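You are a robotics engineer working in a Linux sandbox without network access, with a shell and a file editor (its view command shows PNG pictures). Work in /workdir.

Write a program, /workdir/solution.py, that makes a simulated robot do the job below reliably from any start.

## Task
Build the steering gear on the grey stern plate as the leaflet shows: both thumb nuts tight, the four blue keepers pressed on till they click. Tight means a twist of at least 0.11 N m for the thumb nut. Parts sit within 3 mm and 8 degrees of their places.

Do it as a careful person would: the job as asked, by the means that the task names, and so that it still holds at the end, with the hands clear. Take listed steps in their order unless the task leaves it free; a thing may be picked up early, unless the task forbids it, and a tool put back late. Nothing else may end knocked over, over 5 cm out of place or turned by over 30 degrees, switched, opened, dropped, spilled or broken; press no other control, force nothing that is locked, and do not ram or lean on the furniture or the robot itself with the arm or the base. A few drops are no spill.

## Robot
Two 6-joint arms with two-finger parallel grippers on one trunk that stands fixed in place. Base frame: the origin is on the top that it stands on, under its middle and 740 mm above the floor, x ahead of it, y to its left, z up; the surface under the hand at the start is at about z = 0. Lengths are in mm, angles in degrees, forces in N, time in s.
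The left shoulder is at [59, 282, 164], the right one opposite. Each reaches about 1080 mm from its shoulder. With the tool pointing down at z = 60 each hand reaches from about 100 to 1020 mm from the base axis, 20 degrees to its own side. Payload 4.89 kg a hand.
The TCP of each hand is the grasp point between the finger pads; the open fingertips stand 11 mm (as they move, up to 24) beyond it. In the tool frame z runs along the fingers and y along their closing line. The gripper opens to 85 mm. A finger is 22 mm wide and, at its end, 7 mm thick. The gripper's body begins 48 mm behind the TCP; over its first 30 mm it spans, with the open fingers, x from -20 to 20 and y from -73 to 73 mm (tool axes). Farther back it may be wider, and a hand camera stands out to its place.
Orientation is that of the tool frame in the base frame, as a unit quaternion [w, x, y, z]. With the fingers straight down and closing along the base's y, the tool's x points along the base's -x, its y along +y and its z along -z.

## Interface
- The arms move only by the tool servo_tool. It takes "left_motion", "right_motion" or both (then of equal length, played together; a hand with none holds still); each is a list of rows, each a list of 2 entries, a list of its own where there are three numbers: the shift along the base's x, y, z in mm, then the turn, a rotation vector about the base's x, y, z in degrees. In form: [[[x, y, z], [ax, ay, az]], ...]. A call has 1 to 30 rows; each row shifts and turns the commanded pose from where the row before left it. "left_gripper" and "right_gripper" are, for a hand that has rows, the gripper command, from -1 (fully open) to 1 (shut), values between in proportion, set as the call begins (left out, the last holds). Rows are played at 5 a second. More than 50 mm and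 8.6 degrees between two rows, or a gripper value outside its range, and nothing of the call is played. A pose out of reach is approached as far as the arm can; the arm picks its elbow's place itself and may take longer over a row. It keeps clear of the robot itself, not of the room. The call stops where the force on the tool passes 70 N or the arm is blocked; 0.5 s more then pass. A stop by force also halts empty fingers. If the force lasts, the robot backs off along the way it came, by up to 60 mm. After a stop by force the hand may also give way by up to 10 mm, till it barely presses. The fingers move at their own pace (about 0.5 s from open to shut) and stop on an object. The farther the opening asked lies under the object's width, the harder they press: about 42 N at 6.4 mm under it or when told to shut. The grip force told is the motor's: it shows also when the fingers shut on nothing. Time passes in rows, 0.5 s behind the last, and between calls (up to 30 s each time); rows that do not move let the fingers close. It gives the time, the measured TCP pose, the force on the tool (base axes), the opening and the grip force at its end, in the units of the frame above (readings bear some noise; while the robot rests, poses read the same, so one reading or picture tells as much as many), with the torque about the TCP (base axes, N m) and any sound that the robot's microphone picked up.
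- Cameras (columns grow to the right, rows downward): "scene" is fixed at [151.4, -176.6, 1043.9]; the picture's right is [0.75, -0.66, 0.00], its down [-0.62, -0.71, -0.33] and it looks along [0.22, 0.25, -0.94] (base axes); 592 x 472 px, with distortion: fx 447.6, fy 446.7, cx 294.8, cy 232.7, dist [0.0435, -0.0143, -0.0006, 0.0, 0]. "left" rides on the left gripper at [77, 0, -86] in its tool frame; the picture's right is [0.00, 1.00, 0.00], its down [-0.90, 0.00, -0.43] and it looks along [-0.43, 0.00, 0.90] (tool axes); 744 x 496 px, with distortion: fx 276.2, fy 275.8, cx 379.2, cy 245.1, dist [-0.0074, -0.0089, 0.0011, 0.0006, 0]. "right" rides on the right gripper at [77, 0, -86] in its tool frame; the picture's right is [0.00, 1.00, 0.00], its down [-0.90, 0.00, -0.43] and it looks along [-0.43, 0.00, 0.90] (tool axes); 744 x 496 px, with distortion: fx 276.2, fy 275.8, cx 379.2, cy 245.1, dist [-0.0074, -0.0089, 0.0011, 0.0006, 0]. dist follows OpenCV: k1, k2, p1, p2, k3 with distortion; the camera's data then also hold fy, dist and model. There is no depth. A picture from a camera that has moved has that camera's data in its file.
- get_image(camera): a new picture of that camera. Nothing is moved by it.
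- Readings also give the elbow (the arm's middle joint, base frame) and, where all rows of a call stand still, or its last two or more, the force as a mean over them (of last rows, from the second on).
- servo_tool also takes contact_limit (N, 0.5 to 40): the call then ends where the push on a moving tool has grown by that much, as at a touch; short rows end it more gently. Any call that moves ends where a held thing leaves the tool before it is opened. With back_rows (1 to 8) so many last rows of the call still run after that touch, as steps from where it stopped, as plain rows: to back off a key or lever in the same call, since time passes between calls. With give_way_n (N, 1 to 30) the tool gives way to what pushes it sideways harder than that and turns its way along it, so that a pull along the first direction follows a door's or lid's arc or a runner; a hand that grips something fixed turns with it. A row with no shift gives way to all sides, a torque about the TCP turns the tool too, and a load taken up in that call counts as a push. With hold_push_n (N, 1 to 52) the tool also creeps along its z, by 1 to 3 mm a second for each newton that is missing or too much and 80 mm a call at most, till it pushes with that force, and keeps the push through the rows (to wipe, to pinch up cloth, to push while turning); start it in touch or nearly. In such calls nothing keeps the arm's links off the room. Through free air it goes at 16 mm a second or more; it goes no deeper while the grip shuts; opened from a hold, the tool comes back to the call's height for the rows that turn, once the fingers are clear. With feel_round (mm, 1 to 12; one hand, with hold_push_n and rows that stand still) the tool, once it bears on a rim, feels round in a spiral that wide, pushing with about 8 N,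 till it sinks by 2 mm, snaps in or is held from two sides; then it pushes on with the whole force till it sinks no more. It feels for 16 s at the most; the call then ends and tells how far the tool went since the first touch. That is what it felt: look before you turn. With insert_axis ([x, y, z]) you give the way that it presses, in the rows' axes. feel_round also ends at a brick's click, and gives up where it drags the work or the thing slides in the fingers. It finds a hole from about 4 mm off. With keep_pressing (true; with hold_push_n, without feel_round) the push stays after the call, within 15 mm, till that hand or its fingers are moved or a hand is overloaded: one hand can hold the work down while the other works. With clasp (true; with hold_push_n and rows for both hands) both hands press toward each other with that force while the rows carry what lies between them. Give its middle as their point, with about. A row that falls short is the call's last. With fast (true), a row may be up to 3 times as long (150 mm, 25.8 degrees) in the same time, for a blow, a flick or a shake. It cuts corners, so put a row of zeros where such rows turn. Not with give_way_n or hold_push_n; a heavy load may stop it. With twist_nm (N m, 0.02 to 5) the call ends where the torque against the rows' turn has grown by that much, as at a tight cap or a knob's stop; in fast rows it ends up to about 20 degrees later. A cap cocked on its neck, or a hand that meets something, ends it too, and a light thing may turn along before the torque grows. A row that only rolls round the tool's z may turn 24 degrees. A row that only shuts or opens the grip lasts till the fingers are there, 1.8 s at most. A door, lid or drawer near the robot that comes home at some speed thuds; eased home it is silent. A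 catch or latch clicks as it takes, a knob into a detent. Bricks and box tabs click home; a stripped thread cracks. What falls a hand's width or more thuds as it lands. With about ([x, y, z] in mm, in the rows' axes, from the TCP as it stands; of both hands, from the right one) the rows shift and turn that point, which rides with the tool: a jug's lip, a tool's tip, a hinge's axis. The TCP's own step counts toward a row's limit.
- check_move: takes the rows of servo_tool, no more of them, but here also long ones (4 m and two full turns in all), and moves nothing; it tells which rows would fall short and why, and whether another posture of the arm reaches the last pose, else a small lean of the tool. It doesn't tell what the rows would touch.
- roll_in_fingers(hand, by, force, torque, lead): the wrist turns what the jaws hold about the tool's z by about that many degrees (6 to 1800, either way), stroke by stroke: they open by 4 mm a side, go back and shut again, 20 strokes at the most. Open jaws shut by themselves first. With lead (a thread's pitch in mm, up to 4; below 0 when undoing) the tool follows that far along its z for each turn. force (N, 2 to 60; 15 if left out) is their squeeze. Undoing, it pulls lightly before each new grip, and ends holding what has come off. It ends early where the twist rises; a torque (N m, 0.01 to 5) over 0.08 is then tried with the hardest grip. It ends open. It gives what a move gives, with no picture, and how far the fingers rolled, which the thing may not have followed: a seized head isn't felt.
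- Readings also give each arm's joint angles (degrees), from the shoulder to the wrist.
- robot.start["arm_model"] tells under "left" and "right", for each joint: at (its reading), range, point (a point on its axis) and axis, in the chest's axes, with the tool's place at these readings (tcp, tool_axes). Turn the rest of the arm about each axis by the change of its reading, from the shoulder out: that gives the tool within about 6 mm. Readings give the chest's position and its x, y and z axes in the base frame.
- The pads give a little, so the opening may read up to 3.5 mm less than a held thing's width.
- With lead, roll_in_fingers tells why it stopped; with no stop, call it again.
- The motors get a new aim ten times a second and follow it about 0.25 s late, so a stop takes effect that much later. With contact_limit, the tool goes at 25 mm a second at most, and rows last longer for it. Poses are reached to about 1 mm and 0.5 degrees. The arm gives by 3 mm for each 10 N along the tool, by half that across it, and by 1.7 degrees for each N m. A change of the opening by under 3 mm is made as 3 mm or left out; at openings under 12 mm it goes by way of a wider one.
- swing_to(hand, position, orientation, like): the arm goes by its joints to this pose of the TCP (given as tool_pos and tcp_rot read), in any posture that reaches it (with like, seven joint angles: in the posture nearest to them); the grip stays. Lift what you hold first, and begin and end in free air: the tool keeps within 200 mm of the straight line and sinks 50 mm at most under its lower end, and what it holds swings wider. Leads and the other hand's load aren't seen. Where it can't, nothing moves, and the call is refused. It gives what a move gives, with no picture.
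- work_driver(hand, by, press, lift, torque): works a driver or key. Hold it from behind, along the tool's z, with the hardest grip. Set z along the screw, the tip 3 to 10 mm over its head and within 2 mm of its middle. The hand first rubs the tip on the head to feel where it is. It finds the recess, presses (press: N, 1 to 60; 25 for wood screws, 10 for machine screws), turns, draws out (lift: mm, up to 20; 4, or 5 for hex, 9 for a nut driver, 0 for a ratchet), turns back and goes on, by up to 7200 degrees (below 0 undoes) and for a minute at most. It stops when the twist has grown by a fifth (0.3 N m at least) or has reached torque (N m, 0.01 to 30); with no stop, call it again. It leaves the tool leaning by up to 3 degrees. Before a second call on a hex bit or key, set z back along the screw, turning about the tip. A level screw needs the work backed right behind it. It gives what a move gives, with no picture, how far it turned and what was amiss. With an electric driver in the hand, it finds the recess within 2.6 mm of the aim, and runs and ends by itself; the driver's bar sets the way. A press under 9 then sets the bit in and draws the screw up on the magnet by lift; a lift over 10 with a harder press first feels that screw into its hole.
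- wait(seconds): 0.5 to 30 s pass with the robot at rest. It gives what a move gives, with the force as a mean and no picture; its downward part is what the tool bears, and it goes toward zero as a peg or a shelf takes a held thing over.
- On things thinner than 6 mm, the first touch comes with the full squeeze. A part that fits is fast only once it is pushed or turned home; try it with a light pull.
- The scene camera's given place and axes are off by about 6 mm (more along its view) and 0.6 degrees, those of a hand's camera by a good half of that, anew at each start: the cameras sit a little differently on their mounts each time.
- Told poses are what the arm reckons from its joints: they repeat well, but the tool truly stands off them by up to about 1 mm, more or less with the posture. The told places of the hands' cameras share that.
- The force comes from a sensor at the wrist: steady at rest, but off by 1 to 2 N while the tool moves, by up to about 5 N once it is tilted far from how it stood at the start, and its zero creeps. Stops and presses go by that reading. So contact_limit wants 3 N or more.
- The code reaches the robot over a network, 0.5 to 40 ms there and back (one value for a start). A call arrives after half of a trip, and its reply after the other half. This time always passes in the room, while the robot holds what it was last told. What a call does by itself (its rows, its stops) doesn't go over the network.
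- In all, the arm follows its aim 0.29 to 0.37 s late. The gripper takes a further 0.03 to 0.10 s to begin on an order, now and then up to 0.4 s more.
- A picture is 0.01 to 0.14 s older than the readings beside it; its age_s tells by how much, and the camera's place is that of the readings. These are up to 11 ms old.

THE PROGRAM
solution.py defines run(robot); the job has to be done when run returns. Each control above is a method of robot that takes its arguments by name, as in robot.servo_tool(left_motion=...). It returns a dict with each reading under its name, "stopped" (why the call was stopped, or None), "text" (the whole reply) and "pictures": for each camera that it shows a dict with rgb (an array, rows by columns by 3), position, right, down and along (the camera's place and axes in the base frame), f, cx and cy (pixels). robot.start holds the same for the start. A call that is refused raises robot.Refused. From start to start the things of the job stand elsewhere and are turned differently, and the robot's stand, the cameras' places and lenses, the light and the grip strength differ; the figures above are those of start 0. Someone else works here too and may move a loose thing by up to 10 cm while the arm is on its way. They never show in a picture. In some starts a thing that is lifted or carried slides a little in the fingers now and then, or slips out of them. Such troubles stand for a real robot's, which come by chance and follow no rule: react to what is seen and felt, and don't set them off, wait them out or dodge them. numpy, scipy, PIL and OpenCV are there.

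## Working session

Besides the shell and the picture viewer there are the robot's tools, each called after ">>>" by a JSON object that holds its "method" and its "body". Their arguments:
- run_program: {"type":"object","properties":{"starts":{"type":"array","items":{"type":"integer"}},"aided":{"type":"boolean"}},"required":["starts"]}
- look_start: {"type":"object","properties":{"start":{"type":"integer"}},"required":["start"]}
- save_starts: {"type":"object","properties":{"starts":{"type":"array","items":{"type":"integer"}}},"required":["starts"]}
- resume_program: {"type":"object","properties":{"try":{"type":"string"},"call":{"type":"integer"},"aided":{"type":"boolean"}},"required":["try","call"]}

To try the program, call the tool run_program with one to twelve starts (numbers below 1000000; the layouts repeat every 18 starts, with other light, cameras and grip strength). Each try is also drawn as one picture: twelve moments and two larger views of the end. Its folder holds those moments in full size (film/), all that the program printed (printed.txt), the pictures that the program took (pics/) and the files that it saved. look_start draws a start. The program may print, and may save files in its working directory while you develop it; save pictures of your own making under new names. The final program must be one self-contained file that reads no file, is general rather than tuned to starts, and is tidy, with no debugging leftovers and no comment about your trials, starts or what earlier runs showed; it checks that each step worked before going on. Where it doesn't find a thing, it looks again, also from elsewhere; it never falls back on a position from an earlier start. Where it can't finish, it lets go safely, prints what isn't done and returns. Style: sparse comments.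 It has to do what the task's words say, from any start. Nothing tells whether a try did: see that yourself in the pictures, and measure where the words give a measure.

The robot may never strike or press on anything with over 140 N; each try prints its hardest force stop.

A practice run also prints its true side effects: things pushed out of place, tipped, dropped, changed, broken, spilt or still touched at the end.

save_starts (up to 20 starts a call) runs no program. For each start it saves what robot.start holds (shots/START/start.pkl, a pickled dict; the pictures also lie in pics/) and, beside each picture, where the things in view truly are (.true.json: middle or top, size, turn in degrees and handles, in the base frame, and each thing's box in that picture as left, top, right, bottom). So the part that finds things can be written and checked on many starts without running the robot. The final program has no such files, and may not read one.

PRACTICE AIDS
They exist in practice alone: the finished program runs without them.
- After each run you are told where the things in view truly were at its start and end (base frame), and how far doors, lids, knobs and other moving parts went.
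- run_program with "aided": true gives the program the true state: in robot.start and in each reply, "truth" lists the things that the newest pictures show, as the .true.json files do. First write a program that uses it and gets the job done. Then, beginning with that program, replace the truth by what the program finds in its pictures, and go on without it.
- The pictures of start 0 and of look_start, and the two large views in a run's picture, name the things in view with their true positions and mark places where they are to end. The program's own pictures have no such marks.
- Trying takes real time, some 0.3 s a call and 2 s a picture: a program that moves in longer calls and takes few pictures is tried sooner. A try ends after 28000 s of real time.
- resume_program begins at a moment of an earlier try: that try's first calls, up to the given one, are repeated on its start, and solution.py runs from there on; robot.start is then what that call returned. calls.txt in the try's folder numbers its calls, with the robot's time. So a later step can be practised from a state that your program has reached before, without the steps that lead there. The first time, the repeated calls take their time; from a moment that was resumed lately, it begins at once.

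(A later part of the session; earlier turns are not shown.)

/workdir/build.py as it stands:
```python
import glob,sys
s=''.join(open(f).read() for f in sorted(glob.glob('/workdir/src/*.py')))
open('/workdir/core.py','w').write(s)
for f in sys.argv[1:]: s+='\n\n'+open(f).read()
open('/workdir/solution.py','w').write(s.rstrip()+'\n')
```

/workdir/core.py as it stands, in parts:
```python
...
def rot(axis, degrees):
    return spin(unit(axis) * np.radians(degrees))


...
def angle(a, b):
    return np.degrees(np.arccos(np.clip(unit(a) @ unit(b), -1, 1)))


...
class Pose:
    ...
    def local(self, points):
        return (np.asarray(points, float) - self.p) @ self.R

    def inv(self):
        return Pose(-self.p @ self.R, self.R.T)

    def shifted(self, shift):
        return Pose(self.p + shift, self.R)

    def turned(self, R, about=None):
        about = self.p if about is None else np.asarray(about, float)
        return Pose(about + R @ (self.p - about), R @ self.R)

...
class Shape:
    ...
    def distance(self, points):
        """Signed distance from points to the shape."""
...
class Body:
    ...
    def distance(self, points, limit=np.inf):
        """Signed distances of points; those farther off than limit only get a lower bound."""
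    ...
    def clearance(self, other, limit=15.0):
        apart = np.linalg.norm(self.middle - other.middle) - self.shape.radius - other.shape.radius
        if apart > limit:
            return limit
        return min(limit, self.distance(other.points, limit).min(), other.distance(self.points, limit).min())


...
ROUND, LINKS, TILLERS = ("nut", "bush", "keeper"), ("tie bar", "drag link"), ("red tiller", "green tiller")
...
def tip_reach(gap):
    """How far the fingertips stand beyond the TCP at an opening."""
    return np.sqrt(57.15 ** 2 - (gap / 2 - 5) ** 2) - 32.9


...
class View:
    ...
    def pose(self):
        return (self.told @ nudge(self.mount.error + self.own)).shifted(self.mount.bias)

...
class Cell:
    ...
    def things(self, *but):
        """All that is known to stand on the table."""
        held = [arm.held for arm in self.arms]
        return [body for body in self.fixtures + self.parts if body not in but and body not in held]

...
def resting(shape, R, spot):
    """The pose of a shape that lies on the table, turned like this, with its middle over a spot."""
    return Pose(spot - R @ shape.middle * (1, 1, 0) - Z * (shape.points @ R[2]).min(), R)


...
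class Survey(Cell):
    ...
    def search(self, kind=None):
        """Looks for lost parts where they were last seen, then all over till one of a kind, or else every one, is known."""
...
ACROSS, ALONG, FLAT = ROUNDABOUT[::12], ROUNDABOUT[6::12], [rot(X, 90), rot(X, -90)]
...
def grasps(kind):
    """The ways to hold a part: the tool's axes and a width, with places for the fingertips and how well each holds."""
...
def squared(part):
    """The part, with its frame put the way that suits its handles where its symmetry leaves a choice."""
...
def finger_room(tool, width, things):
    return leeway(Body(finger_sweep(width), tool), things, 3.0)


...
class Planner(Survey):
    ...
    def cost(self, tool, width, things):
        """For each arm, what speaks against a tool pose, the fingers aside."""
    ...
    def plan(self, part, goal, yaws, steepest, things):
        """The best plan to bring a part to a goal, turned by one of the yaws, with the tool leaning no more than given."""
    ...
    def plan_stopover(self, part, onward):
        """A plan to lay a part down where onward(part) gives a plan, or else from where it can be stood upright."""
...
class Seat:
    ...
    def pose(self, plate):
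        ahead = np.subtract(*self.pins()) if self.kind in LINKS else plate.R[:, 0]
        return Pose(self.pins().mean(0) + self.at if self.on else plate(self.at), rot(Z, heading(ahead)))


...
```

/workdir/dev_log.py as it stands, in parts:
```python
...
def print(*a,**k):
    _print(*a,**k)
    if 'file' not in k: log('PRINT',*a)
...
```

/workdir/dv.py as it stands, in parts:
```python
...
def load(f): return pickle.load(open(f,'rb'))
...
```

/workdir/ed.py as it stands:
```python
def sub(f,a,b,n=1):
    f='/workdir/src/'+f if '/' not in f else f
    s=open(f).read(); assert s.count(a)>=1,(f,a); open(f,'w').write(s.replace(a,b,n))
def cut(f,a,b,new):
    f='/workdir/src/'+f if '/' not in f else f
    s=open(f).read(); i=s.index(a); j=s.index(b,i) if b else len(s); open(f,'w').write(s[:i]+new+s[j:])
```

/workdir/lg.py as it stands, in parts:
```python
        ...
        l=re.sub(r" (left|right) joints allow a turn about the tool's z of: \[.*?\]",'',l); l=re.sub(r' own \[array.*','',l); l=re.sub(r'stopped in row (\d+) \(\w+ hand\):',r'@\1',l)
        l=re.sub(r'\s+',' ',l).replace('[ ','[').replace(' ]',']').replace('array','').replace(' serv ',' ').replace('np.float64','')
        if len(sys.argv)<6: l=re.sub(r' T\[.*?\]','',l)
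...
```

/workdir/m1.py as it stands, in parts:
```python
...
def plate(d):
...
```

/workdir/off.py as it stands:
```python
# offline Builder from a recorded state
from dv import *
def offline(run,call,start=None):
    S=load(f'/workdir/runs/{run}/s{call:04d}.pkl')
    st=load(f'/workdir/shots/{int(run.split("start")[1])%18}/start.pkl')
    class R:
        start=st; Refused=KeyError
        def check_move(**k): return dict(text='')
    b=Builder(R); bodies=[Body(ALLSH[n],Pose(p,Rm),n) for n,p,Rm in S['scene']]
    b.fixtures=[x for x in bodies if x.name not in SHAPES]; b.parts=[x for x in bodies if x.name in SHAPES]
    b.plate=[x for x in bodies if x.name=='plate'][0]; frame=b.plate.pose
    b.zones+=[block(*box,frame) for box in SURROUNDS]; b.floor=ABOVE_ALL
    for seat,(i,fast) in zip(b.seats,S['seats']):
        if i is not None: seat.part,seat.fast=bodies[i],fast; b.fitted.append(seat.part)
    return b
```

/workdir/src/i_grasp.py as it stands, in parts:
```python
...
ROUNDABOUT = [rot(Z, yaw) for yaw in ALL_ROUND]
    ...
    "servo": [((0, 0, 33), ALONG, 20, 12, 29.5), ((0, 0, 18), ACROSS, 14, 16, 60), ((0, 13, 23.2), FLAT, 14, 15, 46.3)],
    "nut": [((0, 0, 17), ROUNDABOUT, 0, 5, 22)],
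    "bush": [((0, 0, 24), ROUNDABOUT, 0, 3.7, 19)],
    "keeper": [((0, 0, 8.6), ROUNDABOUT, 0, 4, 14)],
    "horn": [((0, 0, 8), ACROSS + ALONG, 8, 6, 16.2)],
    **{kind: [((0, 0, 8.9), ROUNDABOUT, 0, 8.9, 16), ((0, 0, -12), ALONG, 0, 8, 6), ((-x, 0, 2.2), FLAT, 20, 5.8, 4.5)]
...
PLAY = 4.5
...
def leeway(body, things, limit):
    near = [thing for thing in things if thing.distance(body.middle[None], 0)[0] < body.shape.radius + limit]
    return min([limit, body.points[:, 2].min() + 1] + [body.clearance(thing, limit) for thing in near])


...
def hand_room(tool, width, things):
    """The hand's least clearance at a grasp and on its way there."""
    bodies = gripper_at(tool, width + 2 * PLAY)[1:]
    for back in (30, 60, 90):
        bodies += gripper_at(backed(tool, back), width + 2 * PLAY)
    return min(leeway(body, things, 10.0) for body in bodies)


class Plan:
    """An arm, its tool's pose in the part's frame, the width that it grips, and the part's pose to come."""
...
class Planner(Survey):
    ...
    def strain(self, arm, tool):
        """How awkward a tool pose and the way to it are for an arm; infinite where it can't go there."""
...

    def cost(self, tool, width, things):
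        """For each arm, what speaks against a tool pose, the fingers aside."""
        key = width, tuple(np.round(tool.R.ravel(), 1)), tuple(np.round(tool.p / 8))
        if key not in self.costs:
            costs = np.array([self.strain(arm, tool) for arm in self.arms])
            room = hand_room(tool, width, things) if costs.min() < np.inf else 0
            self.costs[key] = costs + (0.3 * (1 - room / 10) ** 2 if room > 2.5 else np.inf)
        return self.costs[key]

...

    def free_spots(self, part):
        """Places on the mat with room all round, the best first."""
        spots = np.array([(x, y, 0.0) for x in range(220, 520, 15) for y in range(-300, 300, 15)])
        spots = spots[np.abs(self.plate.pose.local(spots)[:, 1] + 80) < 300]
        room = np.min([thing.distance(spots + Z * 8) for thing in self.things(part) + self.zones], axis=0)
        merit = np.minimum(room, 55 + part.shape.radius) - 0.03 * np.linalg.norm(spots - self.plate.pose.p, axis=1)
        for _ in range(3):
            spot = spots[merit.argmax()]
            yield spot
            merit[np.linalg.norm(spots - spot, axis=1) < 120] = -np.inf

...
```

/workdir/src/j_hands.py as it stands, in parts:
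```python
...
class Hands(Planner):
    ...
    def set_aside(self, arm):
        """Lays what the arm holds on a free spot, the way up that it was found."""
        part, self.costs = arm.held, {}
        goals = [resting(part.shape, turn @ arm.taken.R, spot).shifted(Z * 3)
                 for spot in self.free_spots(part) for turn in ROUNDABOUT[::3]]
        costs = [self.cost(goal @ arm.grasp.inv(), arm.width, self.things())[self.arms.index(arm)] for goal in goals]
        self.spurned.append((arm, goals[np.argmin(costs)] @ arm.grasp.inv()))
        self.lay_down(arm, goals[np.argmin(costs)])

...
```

```bash
cd /workdir && cat > t33.py <<'E'
from off import *
import glob,sys
rng=np.random.default_rng(int(sys.argv[1])); run=sys.argv[2]
states=[int(f[-8:-4]) for f in sorted(glob.glob(f'runs/{run}/s*.pkl'))]
t0=time.time(); res=[]
while time.time()-t0<float(sys.argv[3]):
    call=rng.choice(states); b=offline(run,call)
    seat=next((s for s in b.seats if not s.part),None)
    if not seat: continue
    same=[p for p in b.things(*b.fitted) if p.name==seat.kind]
    if not same: continue
    part=same[0]; goal=seat.pose(b.plate.pose); k=seat.kind; home=part.middle
    rests={'servo':[np.eye(3),rot(Y,90),rot(Y,-90)],'horn':[np.eye(3),rot(X,90),rot(X,-90)]}.get(k, [np.eye(3),rot(X,180),rot(Y,90),rot(Y,90)] if k in ROUND else [np.eye(3)] if k in LINKS else FLAT)
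    for _ in range(200):
        R=rot(Z,rng.uniform(0,360))@rests[rng.integers(len(rests))]
        spot=(home+(goal.p-home)*rng.random()+rng.normal(0,45,3))*(1,1,0)
        ok=False
        for z in (0,3.9,12.1):
            part.pose=resting(part.shape,R,spot+Z*z)
            if min(part.clearance(t) for t in b.things(part))>-0.3:
                ok=z==0 or min(t.distance(spot[None]+Z*z)[0] for t in b.fixtures)<0.5; break
        if ok: break
    squared(part); b.costs={}; t=time.time()
    def onward(body): return b.plan(body,goal,seat.yaws,seat.steepest,b.things(part))
    p=onward(part); how='direct'
    if not p: b.costs={}; p=b.plan_stopover(part,onward); how='stop' if p else 'NONE'
    near=sorted((round(float(part.clearance(x,40)),1),x.name) for x in b.things(part))[:2]
    print(how,k,b.plate.pose.local(part.middle).round(),'tilt',round(angle(part.pose.R[:,2],Z)),near,round(time.time()-t,1),flush=True)
    if not p: res.append((run,call,k,part.pose.p,part.pose.R,home))
pickle.dump(res,open(f'none{sys.argv[1]}.pkl','wb'))
E
export OMP_NUM_THREADS=1; (python3 t33.py 1 022_start9 500 > o1.txt 2>&1 &  python3 t33.py 2 022_start17 500 > o2.txt 2>&1; wait); cat o1.txt o2.txt | cut -d' ' -f1 | sort | uniq -c; grep -h NONE o1.txt o2.txt | sort | cut -c1-130 | head -70
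```

```text
    242 NONE
    171 direct
    262 stop
NONE bush [ 17. -10.  26.] tilt 180 [(-0.2, 'plate'), (31.9, 'keeper')] 0.7
NONE bush [ 28. -98.  13.] tilt 180 [(6.9, 'plate'), (26.0, 'keeper')] 0.4
NONE bush [ 35. -82.  13.] tilt 180 [(2.3, 'plate'), (20.0, 'keeper')] 0.4
NONE bush [ 60. -48.  13.] tilt 180 [(5.9, 'rack'), (10.6, 'drag link')] 1.3
NONE bush [-118.   -7.   22.] tilt 90 [(0.3, 'plate'), (9.1, 'servo')] 2.8
NONE bush [-127.   -7.   22.] tilt 90 [(0.5, 'plate'), (5.9, 'servo')] 2.7
NONE bush [-140.   26.   14.] tilt 180 [(0.7, 'plate'), (16.5, 'servo')] 0.7
NONE bush [-145.   75.   14.] tilt 180 [(6.2, 'plate'), (22.2, 'servo')] 0.5
NONE bush [-178.   75.   14.] tilt 180 [(38.4, 'plate'), (40.0, 'bush')] 0.5
NONE bush [-219.   34.   15.] tilt 180 [(40.0, 'bush'), (40.0, 'drag link')] 0.4
NONE bush [-234.  -10.   15.] tilt 180 [(40.0, 'bush'), (40.0, 'drag link')] 0.4
NONE bush [-25. -37.  21.] tilt 90 [(-0.1, 'plate'), (40.0, 'bush')] 8.8
NONE bush [-3.  1. 26.] tilt 180 [(-0.2, 'plate'), (40.0, 'bush')] 0.7
NONE bush [-30.  11.  26.] tilt 180 [(-0.0, 'plate'), (40.0, 'bush')] 0.9
NONE bush [-30.  25.  26.] tilt 180 [(0.1, 'plate'), (27.8, 'bush')] 0.6
NONE bush [-4. 80. 22.] tilt 90 [(0.0, 'plate'), (7.8, 'green tiller')] 12.0
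NONE bush [-43.  53.  26.] tilt 180 [(0.1, 'plate'), (33.1, 'servo')] 0.9
NONE bush [-45.  47.  26.] tilt 180 [(0.2, 'plate'), (30.5, 'servo')] 0.5
NONE bush [-55.  50.  22.] tilt 90 [(0.2, 'plate'), (19.2, 'servo')] 1.7
NONE bush [-57.  32.  22.] tilt 90 [(0.2, 'plate'), (12.3, 'servo')] 2.3
NONE bush [-60. 250.  14.] tilt 180 [(15.6, 'stands'), (40.0, 'bush')] 0.3
NONE bush [-62.  49.  26.] tilt 180 [(0.2, 'plate'), (13.8, 'servo')] 0.6
NONE bush [-62.  71.  22.] tilt 90 [(0.3, 'plate'), (8.8, 'servo')] 3.1
NONE bush [-63.  22.  22.] tilt 90 [(0.2, 'plate'), (5.2, 'servo')] 3.6
NONE bush [-64.  84.  26.] tilt 180 [(0.3, 'plate'), (15.9, 'servo')] 0.8
NONE bush [-65. 140.  18.] tilt 180 [(0.4, 'stands'), (31.0, 'plate')] 0.7
NONE bush [-69.  81.  26.] tilt 180 [(0.3, 'plate'), (10.8, 'servo')] 0.7
NONE bush [-72.  63.  26.] tilt 180 [(0.2, 'plate'), (4.2, 'servo')] 0.8
NONE bush [-81.  92.  22.] tilt 90 [(0.4, 'plate'), (7.3, 'servo')] 1.3
NONE bush [10. 70. 21.] tilt 90 [(-0.1, 'plate'), (0.9, 'green tiller')] 7.3
NONE bush [20. 34. 21.] tilt 90 [(-0.1, 'plate'), (19.8, 'keeper')] 7.0
NONE bush [21. 31. 21.] tilt 90 [(-0.0, 'plate'), (18.1, 'keeper')] 7.4
NONE bush [26. 27. 21.] tilt 90 [(-0.1, 'plate'), (14.0, 'keeper')] 5.3
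NONE drag link [ 15. 164.   6.] tilt 0 [(0.2, 'stands'), (22.2, 'plate')] 1.3
NONE drag link [ 2. 12. 14.] tilt 0 [(-0.2, 'plate'), (20.1, 'red tiller')] 0.4
NONE drag link [ 5. 12. 14.] tilt 0 [(-0.2, 'plate'), (24.8, 'red tiller')] 0.3
NONE drag link [ 9. 62. 14.] tilt 0 [(-0.2, 'plate'), (16.3, 'red tiller')] 0.3
NONE drag link [-1.  2. 14.] tilt 0 [(-0.1, 'plate'), (17.3, 'keeper')] 0.3
NONE drag link [-103.  -90.   14.] tilt 0 [(-0.0, 'plate'), (22.9, 'stands')] 0.7
NONE drag link [-121.  -34.   14.] tilt 0 [(0.1, 'plate'), (16.8, 'servo')] 0.4
NONE drag link [-123.  -54.   14.] tilt 0 [(0.1, 'plate'), (34.6, 'servo')] 0.2
NONE drag link [-14.  -9.  14.] tilt 0 [(-0.2, 'plate'), (29.2, 'red tiller')] 0.3
NONE drag link [-158.   19.    3.] tilt 0 [(3.9, 'plate'), (30.1, 'servo')] 0.1
NONE drag link [-18.  11.  14.] tilt 0 [(-0.1, 'plate'), (22.9, 'green tiller')] 0.3
NONE drag link [-18.  28.  14.] tilt 0 [(-0.2, 'plate'), (20.4, 'red tiller')] 0.4
NONE drag link [-2.  1. 14.] tilt 0 [(-0.2, 'plate'), (26.6, 'bush')] 0.4
NONE drag link [-20. -32.  14.] tilt 0 [(-0.1, 'plate'), (24.9, 'green tiller')] 0.3
NONE drag link [-26.  -8.  14.] tilt 0 [(-0.2, 'plate'), (22.0, 'green tiller')] 0.4
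NONE drag link [-32.   4.  14.] tilt 0 [(-0.2, 'plate'), (11.6, 'servo')] 0.4
NONE drag link [-33.   4.  14.] tilt 0 [(-0.0, 'plate'), (17.5, 'red tiller')] 0.4
NONE drag link [-33.  16.  14.] tilt 0 [(-0.1, 'plate'), (8.5, 'servo')] 0.3
NONE drag link [-35. -24.  14.] tilt 0 [(-0.2, 'plate'), (30.2, 'green tiller')] 0.3
NONE drag link [-35. -39.  14.] tilt 0 [(-0.1, 'plate'), (33.1, 'bush')] 0.3
NONE drag link [-36.  99.  14.] tilt 0 [(0.0, 'plate'), (12.5, 'stands')] 0.4
NONE drag link [-38. -51.  14.] tilt 0 [(-0.3, 'plate'), (31.0, 'bush')] 0.3
NONE drag link [-4.  2. 14.] tilt 0 [(-0.2, 'plate'), (27.3, 'red tiller')] 0.3
NONE drag link [-4. 20. 14.] tilt 0 [(-0.3, 'plate'), (16.2, 'red tiller')] 0.3
NONE drag link [-41. -36.  14.] tilt 0 [(-0.2, 'plate'), (25.5, 'green tiller')] 0.3
NONE drag link [-50. -14.  14.] tilt 0 [(-0.1, 'plate'), (9.0, 'servo')] 0.3
NONE drag link [-56. -32.  14.] tilt 0 [(-0.0, 'plate'), (40.0, 'bush')] 0.4
NONE drag link [-57. -21.  14.] tilt 0 [(-0.1, 'plate'), (25.5, 'servo')] 0.4
NONE drag link [-58.  64.  14.] tilt 0 [(0.1, 'plate'), (19.0, 'servo')] 0.3
NONE drag link [-60.  12.  14.] tilt 0 [(0.1, 'plate'), (14.0, 'servo')] 0.4
NONE drag link [-63.  28.  14.] tilt 0 [(0.1, 'plate'), (9.6, 'servo')] 0.6
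NONE drag link [-77. -68.  14.] tilt 0 [(-0.1, 'plate'), (35.6, 'bush')] 0.7
NONE drag link [-79. -98.  14.] tilt 0 [(-0.0, 'plate'), (9.1, 'stands')] 0.9
NONE drag link [-86.  -6.  14.] tilt 0 [(0.1, 'plate'), (10.1, 'servo')] 0.4
NONE drag link [-86. -18.  14.] tilt 0 [(0.0, 'plate'), (23.0, 'servo')] 0.4
NONE drag link [-87. -54.  14.] tilt 0 [(0.0, 'plate'), (40.0, 'bush')] 0.6
NONE drag link [-89. -50.  14.] tilt 0 [(-0.0, 'plate'), (40.0, 'bush')] 0.3
```

```bash
cd /workdir && cat > brk.py <<'E'
import sys,re,collections
c=collections.Counter(); n=collections.Counter()
for f in sys.argv[1:]:
    for l in open(f):
        m=re.match(r'(\w+) ([a-z ]+) \[(.*?)\] tilt (\d+) \[(.*)\]',l)
        if not m: print(l[:100]); continue
        x,y,z=map(float,m[3].split()); on=-130<x<35 and abs(y)<100
        key=(m[2],round(int(m[4])/90)*90,'plate' if on else 'mat'); n[key]+=1; c[key]+=m[1]=='NONE'
print('; '.join(f"{k[0]} {k[1]} {k[2]} {c[k]}/{n[k]}" for k in sorted(n))); print(sum(c.values()),sum(n.values()))
E
python3 brk.py o1.txt o2.txt; cat > t34.py <<'E'
from off import *
import sys
res=load('none1.pkl')+load('none2.pkl')
def case(r):
    run,call,k,p,R,home=r; b=offline(run,call); seat=next(s for s in b.seats if not s.part)
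    part=[x for x in b.things(*b.fitted) if x.name==k][0]; part.pose=Pose(p,R); return b,seat,part
if __name__=='__main__':
  for r in res:
    b,seat,part=case(r); loc=b.plate.pose.local(part.middle)
    if np.linalg.norm(loc[:2]-(15,164))<2 or np.linalg.norm(loc[:2]-(-219,34))<2:
        print(part.name,loc,part.pose.p[2]); things=b.things(part)
        for R,w,tips,merits in grasps(part.name):
            T=part.pose@Pose(tips[0]-tip_reach(w)*R[:,2],R)
            if angle(T.R[:,2],-Z)<(5 if part.name!='bush' else 50):
                print(round(angle(T.R[:,2],-Z)),len(tips),b.cost(T,w,things),[(t.round(1).tolist(),round(finger_room(part.pose@Pose(t-tip_reach(w)*R[:,2],R),w,things),2)) for t in tips[::max(1,len(tips)//4)]]); 
E
OMP_NUM_THREADS=1 python3 t34.py | cut -c1-260 | sed 's/np.float64//g' | head -12
```

```text
bush 0 mat 0/23; bush 0 plate 0/15; bush 90 mat 0/18; bush 90 plate 13/44; bush 180 mat 9/13; bush 180 plate 11/13; drag link 0 mat 3/6; drag link 0 plate 37/37; green tiller 90 mat 0/16; green tiller 90 plate 2/30; horn 0 mat 0/16; horn 90 mat 2/26; horn 90 plate 5/7; keeper 0 mat 1/17; keeper 0 plate 17/17; keeper 90 mat 9/37; keeper 90 plate 34/44; keeper 180 mat 20/20; keeper 180 plate 17/17; nut 0 mat 0/16; nut 0 plate 0/16; nut 90 mat 1/36; nut 90 plate 5/29; nut 180 mat 6/16; nut 180 plate 10/14; red tiller 90 mat 0/28; red tiller 90 plate 0/14; servo 0 mat 0/9; servo 0 plate 0/2; servo 90 mat 0/26; servo 90 plate 0/3; tie bar 0 mat 1/8; tie bar 0 plate 39/42
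242 675
drag link [ 14.71 164.44   6.2 ] 3.9
0 63 [inf inf] [([0.0, 0.0, -1.0], (-0.82)), ([15.0, 0.0, -0.5], (-3.85)), ([5.0, 0.0, 1.0], (-4.16)), ([10.0, 0.0, 1.5], (-5.82)), ([-20.0, 0.0, 1.5], (1.64))]
0 63 [inf inf] [([0.0, 0.0, -1.0], (-0.82)), ([-15.0, 0.0, -0.5], (-0.35)), ([-5.0, 0.0, 1.0], (1.17)), ([-10.0, 0.0, 1.5], (1.66)), ([20.0, -0.0, 1.5], (-5.85))]
bush [-219.12   33.76   14.59] 27.7
0 64 [0.09 0.19] [([0.0, 0.0, 28.7], (-0.0)), ([-6.0, 0.0, 27.7], (1.0)), ([-4.0, 0.0, 25.7], (3.0)), ([-6.0, 0.0, 24.7], 3.0)]
10 65 [0.07 0.19] [([0.9, 0.0, 29.1], (-2.3)), ([6.6, 0.0, 27.1], (-0.27)), ([0.2, 0.0, 25.1], (1.64)), ([0.0, 0.0, 24.2], (2.63)), ([-9.6, 0.0, 26.9], (-0.09))]
20 74 [inf inf] [([1.9, 0.0, 29.2], (-4.23)), ([9.4, 0.0, 26.4], (-1.5)), ([2.4, 0.0, 24.7], (0.21)), ([-3.6, 0.0, 25.8], (-0.9)), ([-7.7, 0.0, 26.3], (-1.33))]
30 74 [inf inf] [([2.9, 0.0, 28.9], (-5.74)), ([5.3, 0.0, 25.2], (-2.01)), ([2.6, 0.0, 24.5], (-1.28)), ([10.5, 0.0, 22.2], (0.99)), ([-7.1, 0.0, 27.7], (-4.54))]
40 73 [inf inf] [([3.7, 0.0, 28.4], (-6.79)), ([7.7, 0.0, 23.8], (-2.16)), ([2.7, 0.0, 24.1], (-2.44)), ([5.1, 0.0, 20.7], (0.9)), ([7.5, 0.0, 17.4], 3.0)]
50 73 [inf inf] [([4.3, 0.0, 27.6], (-7.38)), ([7.4, 0.0, 22.4], (-2.14)), ([2.6, 0.0, 23.5], (-3.27)), ([4.4, 0.0, 19.8], (0.43)), ([6.2, 0.0, 16.1], 3.0)]
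50 73 [inf inf] [([-4.3, 0.0, 27.6], (-7.38)), ([-7.4, 0.0, 22.4], (-2.14)), ([0.0, 0.0, 26.6], (-6.34)), ([-4.4, 0.0, 19.8], (0.43)), ([-6.2, 0.0, 16.1], 3.0)]
40 73 [0.25  inf] [([-3.7, 0.0, 28.4], (-6.79)), ([-7.7, 0.0, 23.8], (-2.16)), ([0.4, 0.0, 26.6], (-5.01)), ([-5.1, 0.0, 20.7], (0.9)), ([-7.5, 0.0, 17.4], 3.0)]Traceback (most recent call last):
  File "/workdir/t34.py", line 15, in <module>
    print(round(angle(T.R[:,2],-Z)),len(tips),b.cost(T,w,things),[(t.round(1).tolist(),round(finger_room(part.pose@Pose(t-tip_reach(w)*R[:,2],R),w,things),2)) for t in tips[::max(1,len(tips)//4)]]);
    ~~~~~^^^^^^^^^^^^^^^^^^^^^^^^^^^^^^^^^^^^^^^^^^^^^^^^^^^^^^^^^^^^^^^^^^^^^^^^^^^^^^^^^^^^^^^^^^^^^^^^^^^^^^^^^^^^^^^^^^^^^^^^^^^^^^^^^^^^^^^^^^^^^^^^^^^^^^^^^^^^^^^^^^^^^^^^^^^^^^^^^^^^^^^^^^^^
BrokenPipeError: [Errno 32] Broken pipe
```

```bash
cd /workdir && python3 - <<'E'
from ed import *
sub('i_grasp.py','''    "nut": [((0, 0, 17), ROUNDABOUT, 0, 5, 22)],
    "bush": [((0, 0, 24), ROUNDABOUT, 0, 3.7, 19)],
    "keeper": [((0, 0, 8.6), ROUNDABOUT, 0, 4, 14)],
''','''    "nut": [((0, 0, 17), ROUNDABOUT, 0, 5, 22), ((0, 0, 4.7), ROUNDABOUT, 0, 4.7, 11.8)],
    "bush": [((0, 0, 24), ROUNDABOUT, 0, 3.7, 19), ((0, 0, 9.3), ROUNDABOUT, 0, 9, 12)],
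    "keeper": [((0, 0, 8.6), ROUNDABOUT, 0, 4, 14), ((0, 0, 4.4), ROUNDABOUT, 0, 4, 14)],
''')
cut('i_grasp.py','    def cost(self','    def free_spots','''    def strains(self, tool):
        key = tuple(np.round(tool.R.ravel(), 1)), tuple(np.round(tool.p / 8))
        if key not in self.costs:
            self.costs[key] = np.array([self.strain(arm, tool) for arm in self.arms])
        return self.costs[key]

    def cramp(self, tool, width, things):
        """What speaks against the room for the fingers and the hand at a tool pose; nearby poses tell their part."""
        known = self.costs.setdefault((width, tuple(np.round(tool.R.ravel(), 2))), [])
        rooms = np.array([(np.linalg.norm(tool.p - p), fingers, hand) for p, fingers, hand in known] + [(np.inf, 0, 0)])
        apart, fingers, hand = rooms.T
        if (fingers + apart <= 0.45).any() or (hand + apart <= 2.5).any():
            return np.inf
        fingers, hand = finger_room(tool, width, things), (hand - apart)[np.isfinite(hand)].max()
        if hand < 8:
            hand = hand_room(tool, width, things) if fingers > 0.45 else np.inf
        known.append((tool.p, fingers, hand))
        return 0.3 * (1 - fingers / 3) ** 2 + 0.3 * max(0, 1 - hand / 10) ** 2 if fingers > 0.45 and hand > 2.5 else np.inf

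    def plan(self, part, goal, yaws, steepest, things):
        """The best plan to bring a part to a goal, turned by one of the yaws, with the tool leaning no more than given."""
        options = []
        for R, width, tips, merits in grasps(part.name):
            fine = True
            for pose, limit in ((part.pose, 62), (goal, steepest)):
                x, y, z = pose.R[2] @ R
                lean = np.degrees(np.arccos(np.clip(-z, -1, 1)))
                lowest = pose(tips)[:, 2] - 11 * abs(x) - (width / 2 + PLAY + 7.5) * abs(y)
                fine, merits = fine & (lean <= limit) & (lowest > 0.3), merits - lean / 250 - (lean / 110) ** 2
            if fine.any():
                options.append((merits[fine], [R, width, tips[fine] - tip_reach(width) * R[:, 2]]))
        best, bar = None, -np.inf
        goals = [goal.turned(rot(Z, yaw)) for yaw in yaws]
        for merits, (R, width, places) in sorted(options, key=lambda option: -option[0][0]):
            if merits[0] < bar + 0.06:
                break
            first, costs = self.strains(part.pose @ Pose(places[0], R)), None
            for merit, place in zip(merits, places):
                tool, least = Pose(place, R), (first if costs is None else costs).min()
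                if merit - least <= bar:
                    break
                merit -= self.cramp(part.pose @ tool, width, things)
                if merit - least <= bar:
                    continue
                if costs is None:
                    costs = first + [self.strains(turned @ tool) for turned in goals]
                for end in np.argsort(costs.min(1)):
                    score = merit - costs[end].min()
                    score -= self.cramp(goals[end] @ tool, width, things) if score > bar else 0
                    if score > bar:
                        best, bar = Plan(self.arms[costs[end].argmin()], tool, width, goals[end], score), score + 0.01
            bar += 0.002
        return best

''')
sub('i_grasp.py','return min(leeway(body, things, 10.0) for body in bodies)','return min(leeway(body, things, 20.0) for body in bodies)')
sub('j_hands.py','''        costs = [self.cost(goal @ arm.grasp.inv(), arm.width, self.things())[self.arms.index(arm)] for goal in goals]
''','''        tools = [goal @ arm.grasp.inv() for goal in goals]
        costs = [self.strain(arm, tool) + min(5, self.cramp(tool.shifted(Z * 3), arm.width, self.things())) for tool in tools]
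''')
sub('j_hands.py','self.spurned.append((arm, goals[np.argmin(costs)] @ arm.grasp.inv()))','self.spurned.append((arm, tools[np.argmin(costs)]))')
E
python3 build.py; cat > t35.py <<'E'
from t34 import *
k0=int(sys.argv[1]); t0=time.time(); left=[]
for r in res[k0::2]:
    if len(sys.argv)>3 and not re.search(sys.argv[3],r[2]): continue
    if time.time()-t0>float(sys.argv[2]): break
    b,seat,part=case(r); goal=seat.pose(b.plate.pose); t=time.time()
    def onward(body): return b.plan(body,goal,seat.yaws,seat.steepest,b.things(part))
    p=onward(part); how='direct'
    if not p: p=b.plan_stopover(part,onward); how='stop' if p else 'NONE'
    near=sorted((round(float(part.clearance(x,40)),1),x.name) for x in b.things(part))[:2]
    print(how,part.name,b.plate.pose.local(part.middle).round(),'tilt',round(angle(part.pose.R[:,2],Z)),near,round(time.time()-t,1),flush=True)
E
export OMP_NUM_THREADS=1; (python3 t35.py 0 520 > o3.txt 2>&1 &  python3 t35.py 1 520 > o4.txt 2>&1; wait); python3 brk.py o3.txt o4.txt;  cat o3.txt o4.txt | awk '{print $NF}' | sort -n | awk '{a[NR]=$1} END{print a[int(NR/2)],a[int(NR*.9)],a[NR]}'
```

```text
bush 90 plate 5/13; bush 180 mat 0/9; bush 180 plate 4/11; drag link 0 mat 2/3; drag link 0 plate 34/37; green tiller 90 plate 1/2; horn 90 mat 2/2; horn 90 plate 5/5; keeper 0 mat 1/1; keeper 0 plate 17/17; keeper 90 mat 8/9; keeper 90 plate 33/34; keeper 180 mat 9/20; keeper 180 plate 16/17; nut 90 mat 1/1; nut 90 plate 4/5; nut 180 mat 1/6; nut 180 plate 1/10; tie bar 0 mat 0/1; tie bar 0 plate 32/39
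176 242
1.2 4.6 7.9
```

```bash
cd /workdir; ls; wc -l src/*.py solution.py
```

```text
around.sh
brk.py
build.py
cal0.pkl
col.pkl
core.py
dev1.py
dev2.py
dev3.py
dev_fit.py
dev_log.py
dev_rec.py
dev_state.py
dv.py
ed.py
lg.py
lib0.py
log.txt
m1.py
m2.py
m3.py
m4.py
mkstate.py
mont.py
none1.pkl
none2.pkl
o1.txt
o2.txt
o3.txt
o4.txt
off.py
pics
plate_fit.pkl
runs
shots
sm.py
solution.py
src
src_015
start0
t1.py
t10.py
t11.py
t12.py
t13.py
t14.py
t15.py
t16.py
t17.py
t18.py
t19.py
t2.py
t20.py
t21.py
t22.py
t23.py
t24.py
t25.py
t26.py
t27.py
t28.py
t29.py
t3.py
t30.py
t31.py
t32.py
t33.py
t34.py
t35.py
t4.py
t5.py
t6.py
t7.py
t8.py
t9.py
v
vz.py
    90 src/a_geom.py
   148 src/b_shape.py
   103 src/c_parts.py
   227 src/d_vision.py
   212 src/e_arm.py
   185 src/f_cell.py
   305 src/g_find.py
   140 src/h_survey.py
   208 src/i_grasp.py
   186 src/j_hands.py
   194 src/k_build.py
   271 src/l_fasten.py
  2269 solution.py
  4538 total
```

```bash
cd /workdir; cat src/i_grasp.py
```

```text
# ---------------------------------------------------------------- grasps

ALL_ROUND = tuple(range(0, 360, 15))
ROUNDABOUT = [rot(Z, yaw) for yaw in ALL_ROUND]
ACROSS, ALONG, FLAT = ROUNDABOUT[::12], ROUNDABOUT[6::12], [rot(X, 90), rot(X, -90)]
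# Where the pads may lie: a middle, axes whose y is the closing line, half the length and height, and the width.
HANDLES = {
    "servo": [((0, 0, 33), ALONG, 20, 12, 29.5), ((0, 0, 18), ACROSS, 14, 16, 60), ((0, 13, 23.2), FLAT, 14, 15, 46.3)],
    "nut": [((0, 0, 17), ROUNDABOUT, 0, 5, 22), ((0, 0, 4.7), ROUNDABOUT, 0, 4.7, 11.8)],
    "bush": [((0, 0, 24), ROUNDABOUT, 0, 3.7, 19), ((0, 0, 9.3), ROUNDABOUT, 0, 9, 12)],
    "keeper": [((0, 0, 8.6), ROUNDABOUT, 0, 4, 14), ((0, 0, 4.4), ROUNDABOUT, 0, 4, 14)],
    "horn": [((0, 0, 8), ACROSS + ALONG, 8, 6, 16.2)],
    **{kind: [((0, 0, 8.9), ROUNDABOUT, 0, 8.9, 16), ((0, 0, -12), ALONG, 0, 8, 6), ((-x, 0, 2.2), FLAT, 20, 5.8, 4.5)]
       for kind, x in zip(TILLERS, (24, 34))},
    **{kind: [((0, 0, 2.15), ACROSS, 28, 2.15, 9)] for kind in LINKS},
}
PLAY = 4.5
# How a part is best laid down to be gripped anew, and how else.
RESTS = {
    **{kind: ([np.eye(3)], [rot(Y, 90), rot(Y, -90)]) for kind in ("servo", *ROUND)},
    **{kind: ([np.eye(3)], []) for kind in LINKS}, **{kind: (FLAT, []) for kind in TILLERS}, "horn": ([np.eye(3)], FLAT),
}


@functools.lru_cache(maxsize=None)
def grasps(kind):
    """The ways to hold a part: the tool's axes and a width, with places for the fingertips and how well each holds."""
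    table = []
    for centre, frames, half, height, width in HANDLES[kind]:
        patch = np.array([(x, 0, z) for x in np.arange(-half, half + 1, 2) for z in np.linspace(-height, height, 15)])
        for frame, lean in itertools.product(frames, range(-180, 180, 10)):
            R = frame @ rot(Y, lean) @ DOWN
            face = patch @ rot(Y, lean) @ DOWN
            x, y, z = ((SHAPES[kind].points - centre) @ R).T
            out = np.abs(y) - width / 2
            tips, holds = [], []
            past = face[:, 2].max() + 1 + 3 * abs(np.sin(np.radians(lean))) * (half == 0)
            for side in np.linspace(-1, 1, 11) * max(10, half - 3):
                deepest, safe = [min(past, face[:, 2].min() + 22,
                                     *z[(out > 0.3) & (out < PLAY + 8.5) & (np.abs(x - side) < 11 + margin)] - 1.2,
                                     *z[(out > 0.3) & (out < PLAY + 14.3) & (np.abs(x - side) < 8 + margin)] + 5)
                                 for margin in (1.1, 2.4)]
                depths = deepest - np.arange(0, 8, 0.5 if kind in LINKS else 1)
                inside = np.minimum(11 - np.abs(face[:, 0] - side), depths[:, None] - face[:, 2])
                bites = np.clip(inside / 2 + 0.25, 0, 1).sum(1) * height / 7.5 / min(half + 1, 7)
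                loss = abs(side) * (0.003 if half > 10 else 0.012) + 0.3 * (width < 7) + 0.08 * (depths > safe + 1)
                loss += 0.015 * np.minimum(past - depths, 3) * (half == 0)
                tips += [centre + R @ (side, 0, depth) for depth in depths[bites > 2.5]]
                holds += list((1.3 * bites / (bites + 3) - loss)[bites > 2.5])
            if tips:
                order = np.argsort(holds)[::-1]
                table.append((R, width, np.array(tips)[order], np.array(holds)[order]))
    return table


def squared(part):
    """The part, with its frame put the way that suits its handles where its symmetry leaves a choice."""
    z = part.pose.R[:, 2]
    if part.name in LINKS and z[2] < 0:
        part.pose = part.pose @ Pose((0, 0, 4.3), rot(X, 180))
    if part.name in ROUND and abs(z[2]) < 0.97:
        y = unit(np.cross(z, Z))
        part.pose = Pose(part.pose.p, np.array([np.cross(y, z), y, z]).T)
    return part


@functools.lru_cache(maxsize=None)
def finger_sweep(width):
    """The space that the fingers sweep as they shut on a width."""
    boxes, tip = [], tip_reach(width)
    for half, outer, end in ((11, 7.5, tip), (8, 13.5, tip - 6)):
        boxes += [(-half, half, *sorted((side * width / 2, side * (width / 2 + PLAY + outer))), tip - 38, end)
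                  for side in (1, -1)]
    return Shape(boxes, step=3)


def leeway(body, things, limit):
    near = [thing for thing in things if thing.distance(body.middle[None], 0)[0] < body.shape.radius + limit]
    return min([limit, body.points[:, 2].min() + 1] + [body.clearance(thing, limit) for thing in near])


def finger_room(tool, width, things):
    return leeway(Body(finger_sweep(width), tool), things, 3.0)


def hand_room(tool, width, things):
    """The hand's least clearance at a grasp and on its way there."""
    bodies = gripper_at(tool, width + 2 * PLAY)[1:]
    for back in (30, 60, 90):
        bodies += gripper_at(backed(tool, back), width + 2 * PLAY)
    return min(leeway(body, things, 20.0) for body in bodies)


class Plan:
    """An arm, its tool's pose in the part's frame, the width that it grips, and the part's pose to come."""

    def __init__(self, arm, tool, width, goal, score):
        self.arm, self.tool, self.width, self.goal, self.score = arm, tool, width, goal, score
        self.opening = width + 2 * PLAY


class Planner(Survey):
    """Chooses an arm and a grasp that serve both where a part lies and where it is to go."""

    def __init__(self, robot):
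        super().__init__(robot)
        self.spurned, self.costs = [], {}

    def strain(self, arm, tool):
        """How awkward a tool pose and the way to it are for an arm; infinite where it can't go there."""
        joints = [arm.joints(pose) for pose in (tool, backed(tool, 90), tool.shifted(Z * 90))]
        if (any(q is None for q in joints) or self.room(arm, joints, 30, hand=False, alone=True).min() < 8
                or any(arm is tried and max(tool.gap_to(pose)) < 25 for tried, pose in self.spurned)):
            return np.inf
        q = joints[0]
        return (0.12 * (q[5] / 150) ** 2 + 0.1 * ((q[4] - 90) / 70) ** 2 + 0.1 * ((q[2] - 105) / 55) ** 4
                - 1e-4 * outward(arm) * tool.p[1] + 0.04)

    def strains(self, tool):
        key = tuple(np.round(tool.R.ravel(), 1)), tuple(np.round(tool.p / 8))
        if key not in self.costs:
            self.costs[key] = np.array([self.strain(arm, tool) for arm in self.arms])
        return self.costs[key]

    def cramp(self, tool, width, things):
        """What speaks against the room for the fingers and the hand at a tool pose; nearby poses tell their part."""
        known = self.costs.setdefault((width, tuple(np.round(tool.R.ravel(), 2))), [])
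        rooms = np.array([(np.linalg.norm(tool.p - p), fingers, hand) for p, fingers, hand in known] + [(np.inf, 0, 0)])
        apart, fingers, hand = rooms.T
        if (fingers + apart <= 0.45).any() or (hand + apart <= 2.5).any():
            return np.inf
        fingers, hand = finger_room(tool, width, things), (hand - apart)[np.isfinite(hand)].max()
        if hand < 8:
            hand = hand_room(tool, width, things) if fingers > 0.45 else np.inf
        known.append((tool.p, fingers, hand))
        return 0.3 * (1 - fingers / 3) ** 2 + 0.3 * max(0, 1 - hand / 10) ** 2 if fingers > 0.45 and hand > 2.5 else np.inf

    def plan(self, part, goal, yaws, steepest, things):
        """The best plan to bring a part to a goal, turned by one of the yaws, with the tool leaning no more than given."""
        options = []
        for R, width, tips, merits in grasps(part.name):
            fine = True
            for pose, limit in ((part.pose, 62), (goal, steepest)):
                x, y, z = pose.R[2] @ R
                lean = np.degrees(np.arccos(np.clip(-z, -1, 1)))
                lowest = pose(tips)[:, 2] - 11 * abs(x) - (width / 2 + PLAY + 7.5) * abs(y)
                fine, merits = fine & (lean <= limit) & (lowest > 0.3), merits - lean / 250 - (lean / 110) ** 2
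            if fine.any():
                options.append((merits[fine], [R, width, tips[fine] - tip_reach(width) * R[:, 2]]))
        best, bar = None, -np.inf
        goals = [goal.turned(rot(Z, yaw)) for yaw in yaws]
        for merits, (R, width, places) in sorted(options, key=lambda option: -option[0][0]):
            if merits[0] < bar + 0.06:
                break
            first, costs = self.strains(part.pose @ Pose(places[0], R)), None
            for merit, place in zip(merits, places):
                tool, least = Pose(place, R), (first if costs is None else costs).min()
                if merit - least <= bar:
                    break
                merit -= self.cramp(part.pose @ tool, width, things)
                if merit - least <= bar:
                    continue
                if costs is None:
                    costs = first + [self.strains(turned @ tool) for turned in goals]
                for end in np.argsort(costs.min(1)):
                    score = merit - costs[end].min()
                    score -= self.cramp(goals[end] @ tool, width, things) if score > bar else 0
                    if score > bar:
                        best, bar = Plan(self.arms[costs[end].argmin()], tool, width, goals[end], score), score + 0.01
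            bar += 0.002
        return best

    def free_spots(self, part):
        """Places on the mat with room all round, the best first."""
        spots = np.array([(x, y, 0.0) for x in range(220, 520, 15) for y in range(-300, 300, 15)])
        spots = spots[np.abs(self.plate.pose.local(spots)[:, 1] + 80) < 300]
        room = np.min([thing.distance(spots + Z * 8) for thing in self.things(part) + self.zones], axis=0)
        merit = np.minimum(room, 55 + part.shape.radius) - 0.03 * np.linalg.norm(spots - self.plate.pose.p, axis=1)
        for _ in range(3):
            spot = spots[merit.argmax()]
            yield spot
            merit[np.linalg.norm(spots - spot, axis=1) < 120] = -np.inf

    def plan_stopover(self, part, onward):
        """A plan to lay a part down where onward(part) gives a plan, or else from where it can be stood upright."""
        things = self.things(part)
        best, others = RESTS[part.name]

        def laying(body, R, spot, yaws):
            return self.plan(body, resting(part.shape, R, spot).shifted(Z * 3), yaws, 55, things)

        for rests in (best, others):
            for spot, R in itertools.product(self.free_spots(part), rests):
                anyhow = laying(part, R, spot, ALL_ROUND[::2])
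                if anyhow and rests is best and part.name in ROUND:
                    return anyhow
                plans = []
                for turned in [turn @ R for turn in ROUNDABOUT[::2]] if anyhow else ():
                    lain = squared(Body(part.shape, resting(part.shape, turned, spot), part.name))
                    first = laying(part, turned, spot, (0,))
                    second = first and (onward(lain) if rests is best else laying(lain, best[0], spot, ALL_ROUND[::2]))
                    if second:
                        plans.append((first.score + 2 * second.score, first))
                if plans:
                    return max(plans, key=lambda pair: pair[0])[1]
        return None
```

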